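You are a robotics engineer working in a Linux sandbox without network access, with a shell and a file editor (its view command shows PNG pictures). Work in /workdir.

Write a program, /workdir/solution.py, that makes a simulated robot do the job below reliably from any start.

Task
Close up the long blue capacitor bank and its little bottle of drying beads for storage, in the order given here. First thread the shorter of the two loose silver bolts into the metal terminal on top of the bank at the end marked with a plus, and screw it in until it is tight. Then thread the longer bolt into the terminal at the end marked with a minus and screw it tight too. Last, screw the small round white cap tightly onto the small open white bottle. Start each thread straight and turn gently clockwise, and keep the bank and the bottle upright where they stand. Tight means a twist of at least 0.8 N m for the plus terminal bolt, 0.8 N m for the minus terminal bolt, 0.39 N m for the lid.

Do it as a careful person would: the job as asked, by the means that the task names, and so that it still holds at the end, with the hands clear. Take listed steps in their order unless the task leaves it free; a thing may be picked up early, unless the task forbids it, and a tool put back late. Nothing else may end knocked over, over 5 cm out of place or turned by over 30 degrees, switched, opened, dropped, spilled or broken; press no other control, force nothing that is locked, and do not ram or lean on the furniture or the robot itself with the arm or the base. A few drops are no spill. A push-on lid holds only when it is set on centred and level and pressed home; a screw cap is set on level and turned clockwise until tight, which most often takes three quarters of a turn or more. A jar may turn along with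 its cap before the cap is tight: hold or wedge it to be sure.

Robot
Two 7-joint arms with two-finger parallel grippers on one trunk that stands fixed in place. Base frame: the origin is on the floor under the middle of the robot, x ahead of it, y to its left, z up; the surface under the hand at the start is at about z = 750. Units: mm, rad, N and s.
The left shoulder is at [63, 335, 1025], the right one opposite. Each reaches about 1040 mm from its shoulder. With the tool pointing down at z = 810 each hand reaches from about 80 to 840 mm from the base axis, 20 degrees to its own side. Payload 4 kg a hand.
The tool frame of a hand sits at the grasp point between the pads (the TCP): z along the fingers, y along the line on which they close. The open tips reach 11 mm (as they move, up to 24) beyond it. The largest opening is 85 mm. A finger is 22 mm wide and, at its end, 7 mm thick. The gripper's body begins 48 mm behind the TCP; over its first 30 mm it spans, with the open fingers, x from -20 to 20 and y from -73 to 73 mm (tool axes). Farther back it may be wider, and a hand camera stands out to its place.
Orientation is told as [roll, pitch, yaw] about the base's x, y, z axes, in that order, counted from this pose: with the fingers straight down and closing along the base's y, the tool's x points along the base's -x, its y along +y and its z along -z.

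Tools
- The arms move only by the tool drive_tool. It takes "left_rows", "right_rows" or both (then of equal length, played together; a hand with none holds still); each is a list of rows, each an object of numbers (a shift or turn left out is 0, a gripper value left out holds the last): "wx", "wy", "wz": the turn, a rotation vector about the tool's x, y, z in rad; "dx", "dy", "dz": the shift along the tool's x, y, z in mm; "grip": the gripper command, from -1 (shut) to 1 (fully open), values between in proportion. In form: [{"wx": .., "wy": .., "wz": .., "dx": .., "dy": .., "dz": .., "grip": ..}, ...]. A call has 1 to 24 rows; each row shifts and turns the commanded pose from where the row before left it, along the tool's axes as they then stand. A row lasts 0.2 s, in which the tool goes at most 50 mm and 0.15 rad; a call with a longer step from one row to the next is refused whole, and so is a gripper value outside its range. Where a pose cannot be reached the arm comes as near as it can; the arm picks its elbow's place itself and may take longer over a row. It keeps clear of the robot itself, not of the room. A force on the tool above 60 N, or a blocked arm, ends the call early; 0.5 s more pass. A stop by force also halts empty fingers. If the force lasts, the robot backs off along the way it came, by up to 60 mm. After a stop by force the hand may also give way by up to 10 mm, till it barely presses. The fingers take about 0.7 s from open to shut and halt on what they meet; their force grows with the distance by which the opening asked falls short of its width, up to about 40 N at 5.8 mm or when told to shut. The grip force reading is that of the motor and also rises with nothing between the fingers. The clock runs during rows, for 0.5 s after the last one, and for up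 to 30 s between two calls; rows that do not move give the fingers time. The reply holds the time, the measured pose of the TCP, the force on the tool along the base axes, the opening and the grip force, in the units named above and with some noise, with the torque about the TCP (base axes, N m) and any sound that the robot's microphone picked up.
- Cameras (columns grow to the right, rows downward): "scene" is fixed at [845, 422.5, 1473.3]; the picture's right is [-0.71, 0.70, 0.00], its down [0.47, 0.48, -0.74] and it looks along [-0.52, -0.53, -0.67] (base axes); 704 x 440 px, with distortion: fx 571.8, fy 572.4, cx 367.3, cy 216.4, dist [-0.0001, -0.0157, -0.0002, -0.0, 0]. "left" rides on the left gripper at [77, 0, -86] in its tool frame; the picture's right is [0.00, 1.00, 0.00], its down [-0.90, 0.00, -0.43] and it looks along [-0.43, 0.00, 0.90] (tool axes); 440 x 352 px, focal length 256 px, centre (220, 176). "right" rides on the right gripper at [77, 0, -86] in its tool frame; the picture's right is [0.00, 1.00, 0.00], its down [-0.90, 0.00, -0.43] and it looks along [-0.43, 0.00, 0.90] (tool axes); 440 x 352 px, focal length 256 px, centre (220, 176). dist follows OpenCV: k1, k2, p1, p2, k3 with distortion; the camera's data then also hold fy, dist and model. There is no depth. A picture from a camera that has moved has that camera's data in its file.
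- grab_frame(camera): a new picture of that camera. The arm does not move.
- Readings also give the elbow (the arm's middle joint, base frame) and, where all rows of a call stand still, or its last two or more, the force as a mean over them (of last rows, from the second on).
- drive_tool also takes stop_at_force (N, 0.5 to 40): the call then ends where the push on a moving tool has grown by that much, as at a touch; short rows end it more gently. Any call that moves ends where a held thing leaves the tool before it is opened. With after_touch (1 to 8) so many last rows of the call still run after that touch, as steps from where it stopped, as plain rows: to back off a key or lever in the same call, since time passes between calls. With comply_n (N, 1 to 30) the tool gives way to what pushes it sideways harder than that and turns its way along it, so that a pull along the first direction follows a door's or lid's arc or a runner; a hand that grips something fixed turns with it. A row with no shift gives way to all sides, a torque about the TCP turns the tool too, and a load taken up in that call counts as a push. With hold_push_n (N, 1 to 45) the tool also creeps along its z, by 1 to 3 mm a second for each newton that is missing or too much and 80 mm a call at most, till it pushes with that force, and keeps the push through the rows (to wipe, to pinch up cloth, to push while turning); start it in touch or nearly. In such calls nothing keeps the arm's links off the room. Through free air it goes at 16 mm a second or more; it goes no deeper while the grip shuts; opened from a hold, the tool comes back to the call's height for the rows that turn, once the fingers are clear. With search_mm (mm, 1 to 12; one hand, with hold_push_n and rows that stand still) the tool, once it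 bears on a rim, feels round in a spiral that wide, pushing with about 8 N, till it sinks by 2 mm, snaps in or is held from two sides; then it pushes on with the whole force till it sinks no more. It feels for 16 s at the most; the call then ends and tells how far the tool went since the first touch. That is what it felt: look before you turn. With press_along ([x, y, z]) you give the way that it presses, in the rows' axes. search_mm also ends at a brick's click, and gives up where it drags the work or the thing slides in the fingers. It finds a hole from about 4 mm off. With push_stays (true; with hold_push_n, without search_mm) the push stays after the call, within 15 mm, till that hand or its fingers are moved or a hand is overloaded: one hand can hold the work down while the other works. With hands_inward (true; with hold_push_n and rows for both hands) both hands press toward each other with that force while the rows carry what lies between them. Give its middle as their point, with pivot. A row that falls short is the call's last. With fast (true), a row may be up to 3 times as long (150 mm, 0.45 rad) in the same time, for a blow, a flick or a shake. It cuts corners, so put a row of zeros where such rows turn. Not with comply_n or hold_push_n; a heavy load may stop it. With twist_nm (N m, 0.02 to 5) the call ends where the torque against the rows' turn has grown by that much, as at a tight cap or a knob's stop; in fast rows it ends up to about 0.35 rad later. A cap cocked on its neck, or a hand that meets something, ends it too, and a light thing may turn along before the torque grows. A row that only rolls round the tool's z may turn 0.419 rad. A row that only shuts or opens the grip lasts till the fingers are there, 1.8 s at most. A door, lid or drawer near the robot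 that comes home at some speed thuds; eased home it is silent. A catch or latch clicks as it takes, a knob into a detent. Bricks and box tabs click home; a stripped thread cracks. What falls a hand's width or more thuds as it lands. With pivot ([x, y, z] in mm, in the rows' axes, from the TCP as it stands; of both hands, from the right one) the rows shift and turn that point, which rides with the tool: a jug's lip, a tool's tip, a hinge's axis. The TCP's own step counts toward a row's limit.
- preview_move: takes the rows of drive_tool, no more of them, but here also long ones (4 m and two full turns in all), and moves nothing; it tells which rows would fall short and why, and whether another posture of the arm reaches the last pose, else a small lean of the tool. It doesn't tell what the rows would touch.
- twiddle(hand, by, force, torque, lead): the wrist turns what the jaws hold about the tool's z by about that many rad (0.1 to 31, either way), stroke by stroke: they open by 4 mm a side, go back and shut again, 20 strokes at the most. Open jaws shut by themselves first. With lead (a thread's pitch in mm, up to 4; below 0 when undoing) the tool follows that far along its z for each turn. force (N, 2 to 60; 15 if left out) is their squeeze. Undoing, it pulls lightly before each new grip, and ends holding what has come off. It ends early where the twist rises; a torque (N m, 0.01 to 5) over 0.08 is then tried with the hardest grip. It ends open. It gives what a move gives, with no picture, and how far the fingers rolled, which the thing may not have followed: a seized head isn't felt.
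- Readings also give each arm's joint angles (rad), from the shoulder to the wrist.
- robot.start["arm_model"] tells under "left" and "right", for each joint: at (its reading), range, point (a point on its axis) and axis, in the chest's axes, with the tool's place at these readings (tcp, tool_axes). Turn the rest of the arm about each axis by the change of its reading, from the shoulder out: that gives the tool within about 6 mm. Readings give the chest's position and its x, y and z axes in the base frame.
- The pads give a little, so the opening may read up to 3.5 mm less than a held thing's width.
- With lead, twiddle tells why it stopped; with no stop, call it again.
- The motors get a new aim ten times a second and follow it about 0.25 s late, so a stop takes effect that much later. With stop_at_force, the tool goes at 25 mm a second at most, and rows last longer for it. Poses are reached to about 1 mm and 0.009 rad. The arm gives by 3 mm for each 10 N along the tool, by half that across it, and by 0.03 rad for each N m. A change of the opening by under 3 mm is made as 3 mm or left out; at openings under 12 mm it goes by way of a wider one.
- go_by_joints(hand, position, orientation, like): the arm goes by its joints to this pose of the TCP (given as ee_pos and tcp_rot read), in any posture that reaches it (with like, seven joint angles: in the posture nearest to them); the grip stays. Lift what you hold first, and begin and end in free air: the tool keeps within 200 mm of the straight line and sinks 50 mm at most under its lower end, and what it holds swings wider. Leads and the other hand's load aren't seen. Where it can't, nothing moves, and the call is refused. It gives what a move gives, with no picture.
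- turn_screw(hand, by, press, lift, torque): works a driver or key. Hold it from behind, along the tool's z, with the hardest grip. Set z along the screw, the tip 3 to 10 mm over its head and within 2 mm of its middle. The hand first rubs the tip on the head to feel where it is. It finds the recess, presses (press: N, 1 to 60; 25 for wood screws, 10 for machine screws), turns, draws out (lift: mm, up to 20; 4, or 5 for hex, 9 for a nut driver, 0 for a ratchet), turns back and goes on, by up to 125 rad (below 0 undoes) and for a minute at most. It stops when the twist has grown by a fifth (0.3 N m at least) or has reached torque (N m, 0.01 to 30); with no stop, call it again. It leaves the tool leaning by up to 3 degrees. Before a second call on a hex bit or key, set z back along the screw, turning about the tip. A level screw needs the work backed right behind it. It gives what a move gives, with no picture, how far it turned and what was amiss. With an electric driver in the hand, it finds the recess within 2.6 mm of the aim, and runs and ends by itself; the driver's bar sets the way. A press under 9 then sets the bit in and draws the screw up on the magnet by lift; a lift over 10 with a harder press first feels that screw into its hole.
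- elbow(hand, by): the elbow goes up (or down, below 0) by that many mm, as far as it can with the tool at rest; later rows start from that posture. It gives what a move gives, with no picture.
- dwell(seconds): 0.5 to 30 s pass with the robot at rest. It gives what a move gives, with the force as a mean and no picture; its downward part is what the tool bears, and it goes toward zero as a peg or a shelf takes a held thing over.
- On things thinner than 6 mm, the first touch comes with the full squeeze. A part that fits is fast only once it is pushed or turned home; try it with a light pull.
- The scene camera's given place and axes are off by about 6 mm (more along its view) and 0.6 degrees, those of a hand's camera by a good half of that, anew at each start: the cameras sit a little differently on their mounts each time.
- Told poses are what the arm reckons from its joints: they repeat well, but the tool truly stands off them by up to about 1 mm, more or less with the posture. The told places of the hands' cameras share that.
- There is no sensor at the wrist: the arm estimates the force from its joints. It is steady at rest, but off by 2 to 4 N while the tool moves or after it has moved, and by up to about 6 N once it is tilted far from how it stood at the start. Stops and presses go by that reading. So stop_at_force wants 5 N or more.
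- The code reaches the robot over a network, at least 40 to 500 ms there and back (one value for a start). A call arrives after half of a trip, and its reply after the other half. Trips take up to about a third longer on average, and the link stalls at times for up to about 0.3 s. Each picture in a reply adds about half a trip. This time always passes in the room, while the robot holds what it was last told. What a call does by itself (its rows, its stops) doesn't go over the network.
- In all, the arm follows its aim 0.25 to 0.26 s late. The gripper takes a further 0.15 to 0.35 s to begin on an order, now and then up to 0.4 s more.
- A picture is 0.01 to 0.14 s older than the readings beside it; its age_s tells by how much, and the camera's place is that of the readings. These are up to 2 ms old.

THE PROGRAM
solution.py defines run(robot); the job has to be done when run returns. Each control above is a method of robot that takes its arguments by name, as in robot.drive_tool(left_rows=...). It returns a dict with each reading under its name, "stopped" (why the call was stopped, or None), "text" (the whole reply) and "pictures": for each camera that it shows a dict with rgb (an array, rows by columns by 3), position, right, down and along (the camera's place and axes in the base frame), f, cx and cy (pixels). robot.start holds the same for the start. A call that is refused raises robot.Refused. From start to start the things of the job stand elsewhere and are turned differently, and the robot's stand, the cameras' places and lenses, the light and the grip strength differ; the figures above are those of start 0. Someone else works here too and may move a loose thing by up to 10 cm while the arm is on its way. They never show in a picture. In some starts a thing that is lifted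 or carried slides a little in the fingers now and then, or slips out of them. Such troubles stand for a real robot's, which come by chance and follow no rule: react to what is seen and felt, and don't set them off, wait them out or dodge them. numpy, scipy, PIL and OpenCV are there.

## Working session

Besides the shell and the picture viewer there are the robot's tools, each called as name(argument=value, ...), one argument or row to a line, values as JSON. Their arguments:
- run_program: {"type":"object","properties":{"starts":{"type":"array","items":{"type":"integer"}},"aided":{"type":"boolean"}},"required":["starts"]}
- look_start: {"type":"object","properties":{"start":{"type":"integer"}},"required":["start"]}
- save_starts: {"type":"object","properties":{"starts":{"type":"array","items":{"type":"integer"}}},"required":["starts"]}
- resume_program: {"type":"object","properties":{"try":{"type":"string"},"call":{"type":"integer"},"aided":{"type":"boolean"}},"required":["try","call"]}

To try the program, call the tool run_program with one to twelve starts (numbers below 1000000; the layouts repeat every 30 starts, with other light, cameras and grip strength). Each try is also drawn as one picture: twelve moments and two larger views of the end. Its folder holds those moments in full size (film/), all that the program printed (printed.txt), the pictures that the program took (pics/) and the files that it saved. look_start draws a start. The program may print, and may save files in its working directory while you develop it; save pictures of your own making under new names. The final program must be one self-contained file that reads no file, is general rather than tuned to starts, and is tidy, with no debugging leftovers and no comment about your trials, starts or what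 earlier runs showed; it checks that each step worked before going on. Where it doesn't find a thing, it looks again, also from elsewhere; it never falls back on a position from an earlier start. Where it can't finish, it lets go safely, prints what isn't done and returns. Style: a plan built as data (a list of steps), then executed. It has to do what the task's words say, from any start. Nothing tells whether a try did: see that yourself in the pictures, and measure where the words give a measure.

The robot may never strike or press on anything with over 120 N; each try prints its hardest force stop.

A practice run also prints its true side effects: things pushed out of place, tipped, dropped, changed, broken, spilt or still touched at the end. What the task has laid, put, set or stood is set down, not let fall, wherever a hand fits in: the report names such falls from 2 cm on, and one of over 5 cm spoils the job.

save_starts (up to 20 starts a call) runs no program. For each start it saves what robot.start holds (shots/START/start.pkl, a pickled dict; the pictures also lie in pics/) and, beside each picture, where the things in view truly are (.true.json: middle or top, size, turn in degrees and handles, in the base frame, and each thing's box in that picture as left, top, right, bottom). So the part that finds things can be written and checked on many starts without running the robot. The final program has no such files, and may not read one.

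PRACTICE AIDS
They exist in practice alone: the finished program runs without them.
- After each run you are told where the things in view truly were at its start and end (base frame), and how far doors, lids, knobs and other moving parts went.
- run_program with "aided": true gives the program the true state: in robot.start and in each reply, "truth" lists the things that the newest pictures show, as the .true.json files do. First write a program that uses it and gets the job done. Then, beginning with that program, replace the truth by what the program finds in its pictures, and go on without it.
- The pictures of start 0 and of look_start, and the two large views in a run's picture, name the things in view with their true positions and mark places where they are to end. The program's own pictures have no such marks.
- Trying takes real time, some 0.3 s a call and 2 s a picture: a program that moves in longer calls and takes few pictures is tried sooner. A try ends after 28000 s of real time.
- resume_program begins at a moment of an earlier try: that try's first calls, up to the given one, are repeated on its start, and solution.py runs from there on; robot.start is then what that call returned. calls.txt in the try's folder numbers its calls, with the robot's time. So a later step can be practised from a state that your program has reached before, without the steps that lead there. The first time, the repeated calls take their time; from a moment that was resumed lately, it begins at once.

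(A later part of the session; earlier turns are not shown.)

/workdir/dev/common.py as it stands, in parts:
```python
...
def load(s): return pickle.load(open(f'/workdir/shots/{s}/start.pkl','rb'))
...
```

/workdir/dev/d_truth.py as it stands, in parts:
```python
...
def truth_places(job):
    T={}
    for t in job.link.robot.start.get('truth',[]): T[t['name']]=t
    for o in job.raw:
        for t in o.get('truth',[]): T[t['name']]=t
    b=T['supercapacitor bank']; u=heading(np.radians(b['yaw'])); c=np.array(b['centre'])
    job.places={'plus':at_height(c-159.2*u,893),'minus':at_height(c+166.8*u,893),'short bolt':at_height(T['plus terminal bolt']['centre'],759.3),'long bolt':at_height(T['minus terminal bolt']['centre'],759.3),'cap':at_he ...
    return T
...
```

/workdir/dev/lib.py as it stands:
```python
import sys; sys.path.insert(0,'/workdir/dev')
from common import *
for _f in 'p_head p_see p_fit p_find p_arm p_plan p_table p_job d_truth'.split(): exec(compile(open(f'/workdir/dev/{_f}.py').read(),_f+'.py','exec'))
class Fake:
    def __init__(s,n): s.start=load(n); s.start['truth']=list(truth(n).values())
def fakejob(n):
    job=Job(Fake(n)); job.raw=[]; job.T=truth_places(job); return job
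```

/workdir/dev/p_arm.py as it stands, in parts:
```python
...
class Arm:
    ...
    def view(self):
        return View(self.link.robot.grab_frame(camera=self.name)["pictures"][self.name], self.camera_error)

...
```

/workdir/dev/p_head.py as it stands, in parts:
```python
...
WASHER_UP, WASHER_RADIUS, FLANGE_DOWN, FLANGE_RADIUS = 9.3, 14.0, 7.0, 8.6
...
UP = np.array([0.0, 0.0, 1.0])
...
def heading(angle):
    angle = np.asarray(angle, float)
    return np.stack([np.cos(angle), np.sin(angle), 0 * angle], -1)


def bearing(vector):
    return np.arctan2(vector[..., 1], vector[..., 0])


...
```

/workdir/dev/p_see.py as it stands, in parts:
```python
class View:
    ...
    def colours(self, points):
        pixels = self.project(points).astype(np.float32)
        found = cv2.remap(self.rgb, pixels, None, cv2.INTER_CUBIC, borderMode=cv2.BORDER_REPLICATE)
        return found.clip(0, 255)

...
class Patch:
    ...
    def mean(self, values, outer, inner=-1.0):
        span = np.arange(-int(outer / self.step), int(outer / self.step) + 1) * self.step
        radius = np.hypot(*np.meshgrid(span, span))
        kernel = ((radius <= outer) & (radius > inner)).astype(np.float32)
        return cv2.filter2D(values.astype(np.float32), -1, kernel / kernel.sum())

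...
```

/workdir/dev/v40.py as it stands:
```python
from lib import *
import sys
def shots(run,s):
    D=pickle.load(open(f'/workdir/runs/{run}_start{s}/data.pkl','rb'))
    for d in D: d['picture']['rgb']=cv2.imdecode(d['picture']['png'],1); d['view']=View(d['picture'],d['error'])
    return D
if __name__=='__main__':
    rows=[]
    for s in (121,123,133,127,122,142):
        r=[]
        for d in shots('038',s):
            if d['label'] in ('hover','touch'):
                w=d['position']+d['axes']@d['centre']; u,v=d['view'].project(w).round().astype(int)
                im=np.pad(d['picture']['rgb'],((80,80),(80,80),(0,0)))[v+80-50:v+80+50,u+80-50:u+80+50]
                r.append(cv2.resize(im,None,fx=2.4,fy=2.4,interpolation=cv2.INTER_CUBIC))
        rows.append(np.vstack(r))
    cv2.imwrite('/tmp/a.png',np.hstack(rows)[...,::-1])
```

View /tmp/a.png

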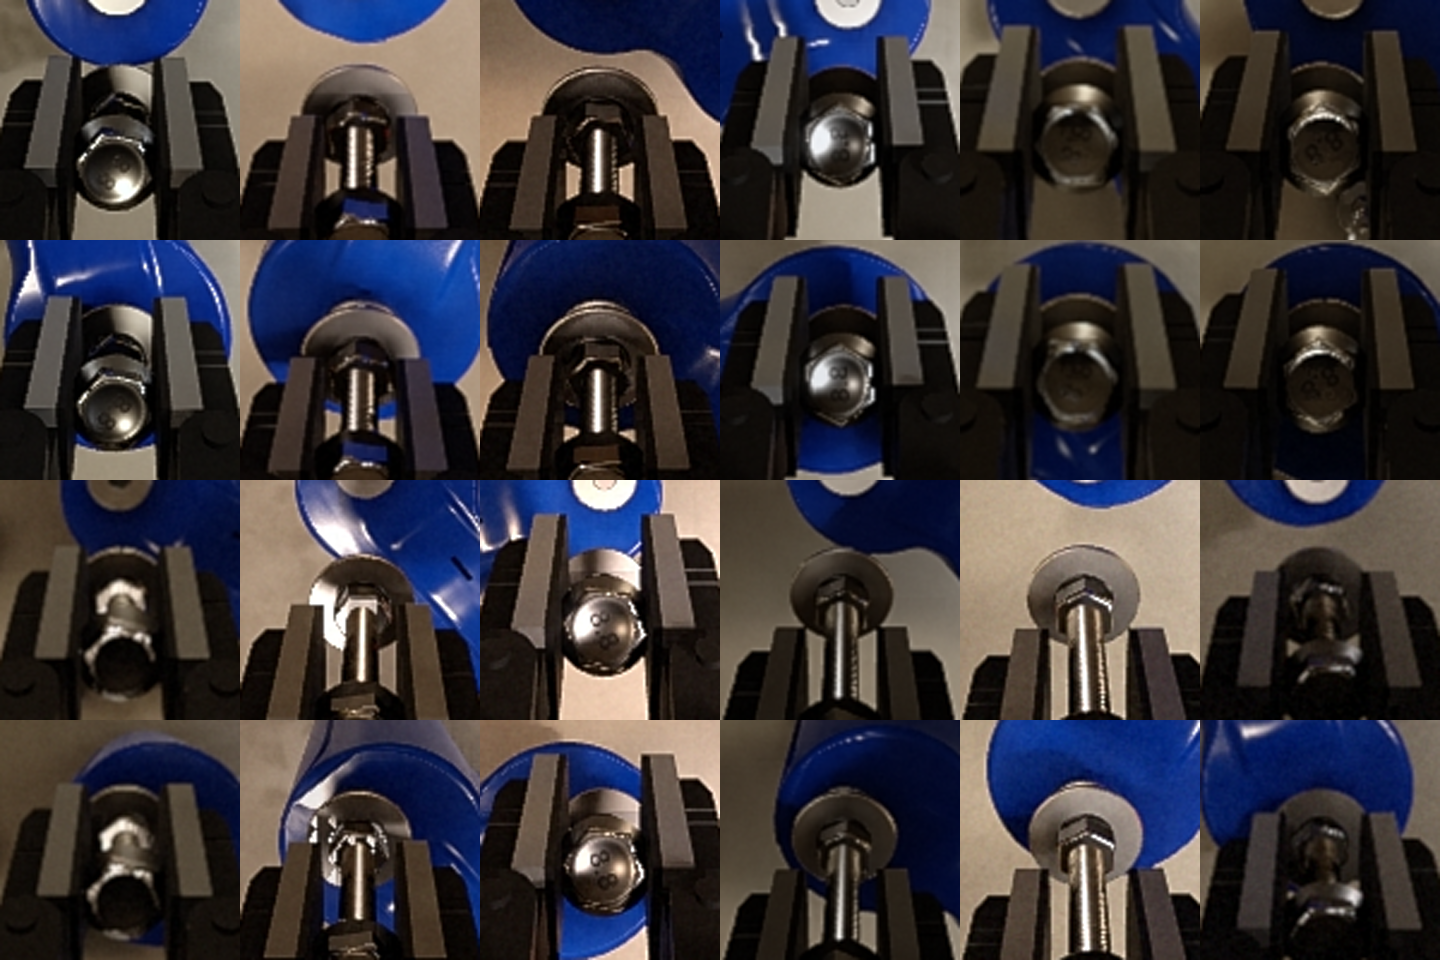

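```bash
cd /workdir/dev; cat > v41.py <<'EOF'
from v40 import *
def rim_ahead(view, centre, forward):
    shifts = np.arange(-32, 33) / 4
    arc = centre + WASHER_RADIUS * heading(bearing(forward) + np.linspace(-0.4, 0.4, 15))
    rgb = view.colours(arc + shifts[:, None, None] * forward).mean(1)
    blue = np.gradient(rgb[:, 2] / (rgb.sum(1) + 10))
    return shifts[blue.argmax()], blue.max()
for s in (121,123,133,127,122,142):
    D=shots('038',s)
    print(s,' '.join(f"{d['label']}:{d['truth']['supercapacitor bank']['centre'][:2]}{d['truth']['supercapacitor bank']['yaw']}".replace('.0','').replace(' ','') for d in D if 'supercapacitor bank' in d['truth'] and d['label'] in('picked','above','touch','risen','clear')))
    for d in D:
        if d['label'] in ('touch','risen'):
            w=d['position']+d['axes']@d['centre']; f=heading(bearing(np.cross(d['axes'][:,1],-UP)))
            print('    ',d['label'],d['bolt'],round(np.degrees(np.arccos(-d['axes'][2,2]))),np.round(rim_ahead(d['view'],w,f),3))
EOF
python v41.py
```

```text
121 picked:[457,-52]93 above:[457,-52]93 touch:[457,-52]93 risen:[456,-52]93 clear:[456,-52]93 picked:[456,-52]93 above:[456,-52]93 touch:[456,-52]93 risen:[456,-51]93 clear:[456,-51]93
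     touch short bolt 26 [0.25  0.101]
     risen short bolt 26 [-0.25   0.058]
     touch long bolt 26 [2.    0.097]
     risen long bolt 26 [1.5   0.101]
123 picked:[652,-119]76 above:[652,-119]76 touch:[652,-119]76 risen:[651,-119]75 clear:[651,-119]75 picked:[651,-119]75 above:[651,-119]75 touch:[651,-119]75 risen:[651,-119]75 clear:[651,-119]75
     touch short bolt 0 [2.75  0.087]
     risen short bolt 0 [8.    0.038]
     touch long bolt 8 [1.    0.091]
     risen long bolt 8 [4.    0.057]
133 picked:[501,-180]-1 above:[501,-180]-1 touch:[501,-180]-1 risen:[500,-180]-1 clear:[500,-180]-1 picked:[500,-180]-1 above:[500,-180]-1 touch:[501,-180]-1 risen:[501,-181]-2 clear:[501,-181]-2
     touch short bolt 0 [2.25  0.083]
     risen short bolt 0 [8.    0.044]
     touch long bolt 34 [0.75  0.086]
     risen long bolt 34 [0.75  0.058]
127 picked:[513,-166]-176 above:[513,-166]-176 touch:[513,-166]-176 risen:[513,-167]-177 clear:[513,-167]-177 picked:[513,-167]-177 above:[513,-167]-177 touch:[513,-167]-177 risen:[513,-167]-177 clear:[513,-167]-177
     touch short bolt 35 [0.5   0.094]
     risen short bolt 35 [0.5   0.065]
     touch long bolt 0 [2.75  0.077]
     risen long bolt 0 [8.    0.123]
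122 picked:[536,-39]-104 above:[536,-39]-104 touch:[536,-39]-104 risen:[535,-38]-103 clear:[535,-38]-103 picked:[535,-38]-103 above:[535,-38]-103 touch:[535,-38]-103 risen:[534,-38]-104 clear:[534,-38]-104
     touch short bolt 35 [1.5   0.093]
     risen short bolt 34 [0.75  0.084]
     touch long bolt 0 [2.75  0.083]
     risen long bolt 0 [7.75  0.076]
142 picked:[402,-132]-95 above:[402,-132]-95 touch:[402,-132]-95 risen:[401,-132]-95 clear:[401,-132]-95 picked:[401,-132]-95 above:[401,-132]-95 touch:[401,-132]-95 risen:[399,-132]-95 clear:[399,-132]-95
     touch short bolt 34 [1.25  0.088]
     risen short bolt 34 [1.   0.08]
     touch long bolt 17 [0.75  0.081]
     risen long bolt 17 [1.25  0.049]
```

```bash
cd /workdir/runs; for s in 121 123 133; do echo == $s; grep -E "^  (short|long) bolt|sight (short|long) bolt.*759|gripped|SETB" 037_start$s/log.txt | sed 's/ yaw.*\] \([0-9.]*\) .*/ \1/' | cut -c1-130 | head -32; done; python - <<'EOF'
import pickle
d=pickle.load(open('/workdir/runs/034_start60/data.pkl','rb'))
print(type(d), len(d), d[0].keys() if isinstance(d,list) and isinstance(d[0],dict) else (d.keys() if isinstance(d,dict) else type(d[0])))
EOF
ls /workdir/dev
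```

```text
== 121
  long bolt 0.44 [379.71, 31.25, 750.0] {'short bolt': 0.34, 'long bolt': 0.46}
  short bolt 0.45 [379.46, -128.75, 750.0] {'short bolt': 0.41, 'long bolt': 0.26}
  sight short bolt [378.41, -129.45, 759.3] off [-1.05, -0.71] 0.0 0.57
  sight short bolt [379.04, -129.72, 759.3] off [0.63, -0.26] 0.0 0.62
  gripped [379.2, -130.4, 795.6] 16.8
SETBACK the short bolt is not where it was
  long bolt 0.36 [379.91, 29.89, 750.0] {'short bolt': 0.29, 'long bolt': 0.4}
  short bolt 0.28 [379.91, 30.89, 750.0] {'short bolt': 0.31, 'long bolt': 0.43}
SETBACK the short bolt is not to be seen
  long bolt 0.37 [380.4, 30.46, 750.0] {'short bolt': 0.33, 'long bolt': 0.43}
  short bolt 0.3 [379.07, 29.42, 750.0] {'short bolt': 0.3, 'long bolt': 0.37}
SETBACK the short bolt is not to be seen
  long bolt 0.42 [726.61, 162.94, 750.0] {'short bolt': 0.31, 'long bolt': 0.31}
  short bolt 0.34 [728.23, 163.31, 750.0] {'short bolt': 0.31, 'long bolt': 0.32}
  short bolt 0.32 [716.86, 213.95, 750.0] {'short bolt': 0.31, 'long bolt': 0.3}
  sight short bolt [714.18, 210.78, 759.3] off [-4.68, -6.17] 0.0 0.45
  sight short bolt [715.13, 209.09, 759.3] off [0.95, -1.69] 0.0 0.42
  gripped [715.3, 208.9, 794.6] 17.2
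SETBACK the short bolt is not where it was
  long bolt 0.47 [379.65, 30.9, 750.0] {'short bolt': 0.34, 'long bolt': 0.44}
  short bolt 0.36 [379.65, 30.9, 750.0] {'short bolt': 0.31, 'long bolt': 0.41}
SETBACK the short bolt is not to be seen
  long bolt 0.44 [379.66, 31.51, 750.0] {'short bolt': 0.33, 'long bolt': 0.47}
  short bolt 0.33 [380.17, 30.91, 750.0] {'short bolt': 0.33, 'long bolt': 0.44}
  short bolt 0.21 [728.65, 165.36, 750.0] {'short bolt': 0.33, 'long bolt': 0.32}
  sight short bolt [720.76, 171.38, 759.3] off [-8.89, 6.02] 0.0 0.39
  sight short bolt [720.38, 171.39, 759.3] off [-0.38, 0.01] 0.0 0.27
SETBACK the short bolt is not where it was
  long bolt 0.49 [379.14, 30.55, 750.0] {'short bolt': 0.34, 'long bolt': 0.44}
  short bolt 0.35 [379.13, 30.78, 750.0] {'short bolt': 0.31, 'long bolt': 0.42}
  short bolt 0.24 [727.62, 165.47, 750.0] {'short bolt': 0.33, 'long bolt': 0.34}
  short bolt 0.15 [711.87, 205.22, 750.0] {'short bolt': 0.15, 'long bolt': 0.12}
== 123
  long bolt 0.45 [428.9, -19.93, 750.0] {'short bolt': 0.28, 'long bolt': 0.44}
  short bolt 0.32 [428.48, -180.87, 750.0] {'short bolt': 0.41, 'long bolt': 0.23}
  sight short bolt [428.86, -179.89, 759.3] off [-0.62, -0.02] 0.0 0.73
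  sight short bolt [428.54, -180.0, 759.3] off [-0.32, -0.11] 0.0 0.79
  gripped [428.4, -180.1, 795.0] 16.8
SETBACK the short bolt is not where it was
  long bolt 0.37 [430.08, -20.18, 750.0] {'short bolt': 0.29, 'long bolt': 0.43}
  short bolt 0.27 [430.08, -19.18, 750.0] {'short bolt': 0.28, 'long bolt': 0.43}
  short bolt 0.13 [529.81, -287.54, 750.0] {'short bolt': 0.05, 'long bolt': 0.01}
SETBACK the short bolt is not to be seen
  long bolt 0.42 [430.03, -19.63, 750.0] {'short bolt': 0.29, 'long bolt': 0.47}
  short bolt 0.3 [430.03, -19.63, 750.0] {'short bolt': 0.29, 'long bolt': 0.43}
  short bolt 0.18 [430.49, -16.59, 750.0] {'short bolt': 0.27, 'long bolt': 0.41}
SETBACK the short bolt is not to be seen
  long bolt 0.47 [429.8, -19.93, 750.0] {'short bolt': 0.29, 'long bolt': 0.45}
  short bolt 0.31 [429.64, -19.97, 750.0] {'short bolt': 0.3, 'long bolt': 0.46}
  short bolt 0.3 [777.44, 114.05, 750.0] {'short bolt': 0.23, 'long bolt': 0.14}
  short bolt 0.25 [768.44, 161.8, 750.0] {'short bolt': 0.18, 'long bolt': 0.03}
SETBACK the short bolt is not to be seen
  long bolt 0.35 [430.64, -20.47, 750.0] {'short bolt': 0.29, 'long bolt': 0.44}
  short bolt 0.2 [430.64, -20.47, 750.0] {'short bolt': 0.28, 'long bolt': 0.43}
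SETBACK the short bolt is not to be seen
  long bolt 0.37 [429.77, -20.99, 750.0] {'short bolt': 0.3, 'long bolt': 0.45}
  short bolt 0.27 [430.77, -19.99, 750.0] {'short bolt': 0.31, 'long bolt': 0.42}
  short bolt 0.14 [577.86, -574.28, 750.0] {'short bolt': 0.15, 'long bolt': 0.1}
  short bolt 0.13 [763.03, 153.51, 750.0] {'short bolt': 0.14, 'long bolt': 0.09}
SETBACK the short bolt is not to be seen
== 133
  long bolt 0.39 [380.13, -120.31, 750.0] {'short bolt': 0.23, 'long bolt': 0.37}
  short bolt 0.25 [381.32, -279.36, 750.0] {'short bolt': 0.31, 'long bolt': 0.27}
  sight short bolt [379.85, -279.52, 759.3] off [-0.47, 1.83] 0.0 0.81
  sight short bolt [379.53, -279.38, 759.3] off [-0.32, 0.14] 0.0 0.84
  gripped [379.3, -279.5, 794.8] 16.5
  sight long bolt [379.78, -119.48, 759.3] off [-0.35, -0.18] 0.0 0.65
  sight long bolt [379.94, -119.24, 759.3] off [0.16, 0.25] 0.0 0.73
  gripped [380.1, -119.6, 810.6] 16.8
SETBACK the long bolt is not where it was
  long bolt 0.14 [725.27, 20.61, 750.0] {'short bolt': 0.22, 'long bolt': 0.16}
SETBACK the long bolt is not to be seen
SETBACK the long bolt is not to be seen
SETBACK the long bolt is not to be seen
SETBACK the long bolt is not to be seen
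  long bolt 0.12 [718.23, 63.87, 750.0] {'short bolt': 0.17, 'long bolt': 0.1}
SETBACK the long bolt is not to be seen
<class 'dict'> 7 dict_keys(['survey', 'close', 'T', 'places', 'cal', 'err', 'T2'])
base0.py
common.py
d_truth.py
e1.py
e10.py
e11.py
e12.py
e13.py
e14.py
e2.py
e20.py
e21.py
e22.py
e23.py
e24.py
e25.py
e3.py
e30.py
e31.py
e32.py
e33.py
e4.py
e40.py
e5.py
e6.py
e7.py
e8.py
e9.py
ed.py
kin0.py
lib.py
m1.py
m2.py
mk.sh
mont.py
old_job.py
old_job2.py
p_arm.py
p_find.py
p_fit.py
p_head.py
p_job.py
p_plan.py
p_see.py
p_table.py
sc0.png
sc12.png
sc18.png
sc24.png
sc6.png
t.png
t1.py
t10.py
t11.py
t12.py
t13.py
t14.py
t2.py
t3.py
t4.py
t5.py
t6.py
t7.py
t8.py
t9.py
v40.py
v41.py
vis0.py
```

```bash
cd /workdir/runs; grep -l -i "left the tool" */trace.txt */printed.txt */log.txt 2>/dev/null; grep -i "slipped" */printed.txt */log.txt 2>/dev/null | cut -c1-150 | head -20; ls -d 03[0-7]* | tr '\n' ' '; for d in 035_start*; do echo $d $(grep -c "STEP" $d/log.txt) $(tail -1 $d/printed.txt | cut -c1-90) $(grep -c SETBACK $d/log.txt); done
```

```text
035_start90/trace.txt
035_start91/trace.txt
035_start93/trace.txt
036_start91/trace.txt
023_start6/printed.txt
035_start90/printed.txt
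035_start91/printed.txt
036_start91/log.txt
030_start0 030_start6 031_start6 032_start0 033_start6 034_start60 034_start61 034_start62 034_start63 034_start64 034_start65 034_start66 034_start67 034_start68 034_start69 034_start70 034_start71 035_start100 035_start101 035_start90 035_start91 035_start92 035_start93 035_start94 035_start95 035_start96 035_start97 035_start98 035_start99 036_start90 036_start91 037_start120 037_start121 037_start123 037_start127 037_start133 035_start100 TypeError: cannot unpack non-iterable NoneType object
035_start101 <run_path>.Setback: the right hand was stopped in row 2 (right hand): the force on the too
035_start90 Not done: screw the cap tight.
035_start91 Not done: screw the cap tight.
035_start92 CT 0.6 0.48 -0.85 27.2 [0.0, nan, 0.0, -29.0, -24.0]
035_start93 Not done: screw the cap tight.
035_start94 Not done: screw the cap tight.
035_start95 Not done: screw the cap tight.
035_start96 Not done: screw the cap tight.
035_start97 Not done: screw the cap tight.
035_start98 CT 0.64 0.78 -0.35 37.6 [0.0, nan, 0.0, -20.0, -5.0]
035_start99 CT 0.68 0.8 -0.43 27.4 [nan, 0.0, 0.0, -17.0, -3.0]grep: 035_start100/log.txt: No such file or directory
grep: 035_start100/log.txt: No such file or directory
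grep: 035_start101/log.txt: No such file or directory
grep: 035_start101/log.txt: No such file or directory
grep: 035_start90/log.txt: No such file or directory
grep: 035_start90/log.txt: No such file or directory
grep: 035_start91/log.txt: No such file or directory
grep: 035_start91/log.txt: No such file or directory
grep: 035_start92/log.txt: No such file or directory
grep: 035_start92/log.txt: No such file or directory
grep: 035_start93/log.txt: No such file or directory
grep: 035_start93/log.txt: No such file or directory
grep: 035_start94/log.txt: No such file or directory
grep: 035_start94/log.txt: No such file or directory
grep: 035_start95/log.txt: No such file or directory
grep: 035_start95/log.txt: No such file or directory
grep: 035_start96/log.txt: No such file or directory
grep: 035_start96/log.txt: No such file or directory
grep: 035_start97/log.txt: No such file or directory
grep: 035_start97/log.txt: No such file or directory
grep: 035_start98/log.txt: No such file or directory
grep: 035_start98/log.txt: No such file or directory
grep: 035_start99/log.txt: No such file or directory
grep: 035_start99/log.txt: No such file or directory
```

```bash
cd /workdir/runs; for d in 035_start90 035_start91 035_start93 036_start91; do echo == $d; grep -B2 -A1 "left the tool" $d/trace.txt | sed 's/\[[-0-9., ]*\] el \[[^]]*\]//' | cut -c1-190 | head -9; done; cut -c1-170 036_start91/log.txt | tail -30
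```

```text
== 035_start90
214.7 drive r 5 [380.0, -130.4, 821.4] [0, 0, -147]  F [0.6, 1.7, 1.8] 30.0  
216.9 drive r 3 [380.2, -130.2, 821.6] [0, 0, -147]  F [0.5, 1.8, 2.0] 13.2  
218.2 drive r 4 [379.9, -130.5, 846.2] [0, 0, -147]  F [1.0, 1.3, 0.6] 0.0 stopped in row 4 (right hand): the held thing left the tool; the commanded pose is now the 
219.5 drive l 3 [480.4, 585.5, 1060.3] [0, 0, -150]  F [0.3, 0.1, 0.4] 85.3  
--
312.7 drive r 5 [377.7, -131.4, 977.0] [-1, 0, -147]  F [-0.6, 0.9, -0.7] 12.7  
316.4 drive r 15 [597.9, -160.7, 978.6] [0, 0, 104]  F [-0.7, 2.7, 1.0] 12.7  
319.9 drive r 24 [609.3, -208.5, 978.3] [0, 0, -159]  F [-0.5, 0.9, 1.6] 0.0 stopped in row 13 (right hand): the held thing left the tool; the commanded pose is now th 
321.3 drive l 3 [480.4, 585.5, 1060.4] [0, 0, -149]  F [-0.5, 0.3, 0.0] 85.3  
== 035_start91
245.6 drive r 15 [453.8, -169.5, 976.9] [0, 0, 107]  F [-0.6, 1.2, 0.3] 13.3  
247.0 drive r 2 [452.6, -168.9, 978.6] [0, 0, 107]  F [-0.3, 1.3, -0.9] 13.3  
251.9 drive r 24 [470.9, -230.6, 978.9] [0, 0, -124]  F [-1.1, 1.2, -0.2] 0.0 stopped in row 17 (right hand): the held thing left the tool; the commanded pose is now th 
253.4 drive l 3 [479.9, 574.0, 1060.2] [0, 0, -149]  F [-0.2, -0.2, -1.1] 85.2  
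== 035_start93
581.3 drive l 5 [425.6, -15.4, 837.3] [0, 17, 136]  F [-1.2, -0.6, 0.0] 29.9  
582.4 drive l 2 [425.1, -14.8, 837.7] [0, 17, 136]  F [-0.1, -0.6, -1.1] 29.9  
583.8 drive l 3 [424.9, -14.0, 837.6] [0, 17, 136]  F [0.7, -0.5, -1.7] 0.0 stopped in row 2 (left hand): the held thing left the tool; the commanded pose is now the  
585.9 drive l 3 [425.0, -14.0, 837.7] [0, 17, 136]  F [0.7, -0.4, -1.6] 26.0  
== 036_start91
87.0 drive r 3 [382.9, -249.2, 828.6] [0, 2, -148]  F [-1.7, 1.0, -0.3] 17.2  
89.7 drive r 5 [381.7, -128.8, 828.3] [0, 2, -148]  F [-0.1, 0.6, -0.5] 17.2  
91.9 drive r 3 [322.2, -130.0, 828.5] [0, 2, -148]  F [-0.6, 1.1, -0.6] 0.0 stopped in row 3 (right hand): the held thing left the tool; the commanded pose is now the 
44.2 [381.5, -128.8, 804.3] 16.8 (array([-3.74303606, -0.37752899, 28.18558413]), 90.0, 1) 
49.6 [381.9, -128.7, 828.7] 16.8 (array([-2.48547596,  0.45071806, 28.63231151]), 90.0, 1) 
52.0 [321.9, -129.6, 829.4] 17.2 (array([-4.33745449,  0.7808119 , 40.27538729]), 88.0, 2) 
54.7 [322.2, -249.2, 828.2] 17.2 (array([-2.88763209, -0.20120541, 40.12157895]), 88.0, 1) 
57.0 [382.3, -249.2, 828.4] 17.2 (array([-2.97946967, -0.2555542 , 40.31807848]), 88.0, 1) 
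59.6 [381.1, -128.6, 828.6] 17.2 (array([-5.39631483,  0.13582169, 41.4341808 ]), 88.0, 2) 
61.9 [321.4, -129.4, 829.2] 17.2 (array([-5.82413238,  0.18925863, 41.0097996 ]), 88.0, 2) 
64.7 [322.2, -249.3, 828.8] 17.2 (array([-5.6885894 ,  0.38138477, 41.62048169]), 88.0, 2) 
67.0 [382.3, -249.2, 828.7] 17.2 (array([-5.90626003,  0.40934805, 41.50383749]), 88.0, 2) 
69.7 [381.6, -128.8, 828.2] 17.2 (array([-6.27118783,  0.59114136, 40.99954579]), 88.0, 2) 
72.0 [321.4, -129.1, 829.1] 17.2 (array([-5.93881928,  0.44383764, 40.91104293]), 88.0, 2) 
74.7 [321.8, -249.3, 829.4] 17.2 (array([-4.8046025 , -0.24862922, 41.24977549]), 88.0, 2) 
77.0 [382.6, -248.8, 828.8] 17.2 (array([-6.29698443,  0.59317137, 40.59354795]), 88.0, 2) 
79.7 [381.3, -129.2, 828.7] 17.2 (array([-5.78172983,  0.40926039, 41.52136927]), 88.0, 2) 
82.0 [322.0, -129.3, 828.7] 17.2 (array([-6.44553894, -0.0474168 , 41.48051084]), 88.0, 2) 
84.7 [322.1, -249.5, 829.0] 17.2 (array([-5.46868224,  0.26498361, 40.82748214]), 88.0, 2) 
87.0 [382.9, -249.2, 828.6] 17.2 (array([-6.36875397,  0.09090584, 41.38889596]), 88.0, 2) 
89.7 [381.7, -128.8, 828.3] 17.2 (array([-6.31842699,  0.53745752, 41.10241623]), 88.0, 2) 
the right hand was stopped in row 3 (right hand): the held thing left the tool; the commanded pose is now the measured one
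91.9 [322.2, -130.0, 828.5] 0.0 None stopped in row 3 (right hand): the held thing left the tool;
```

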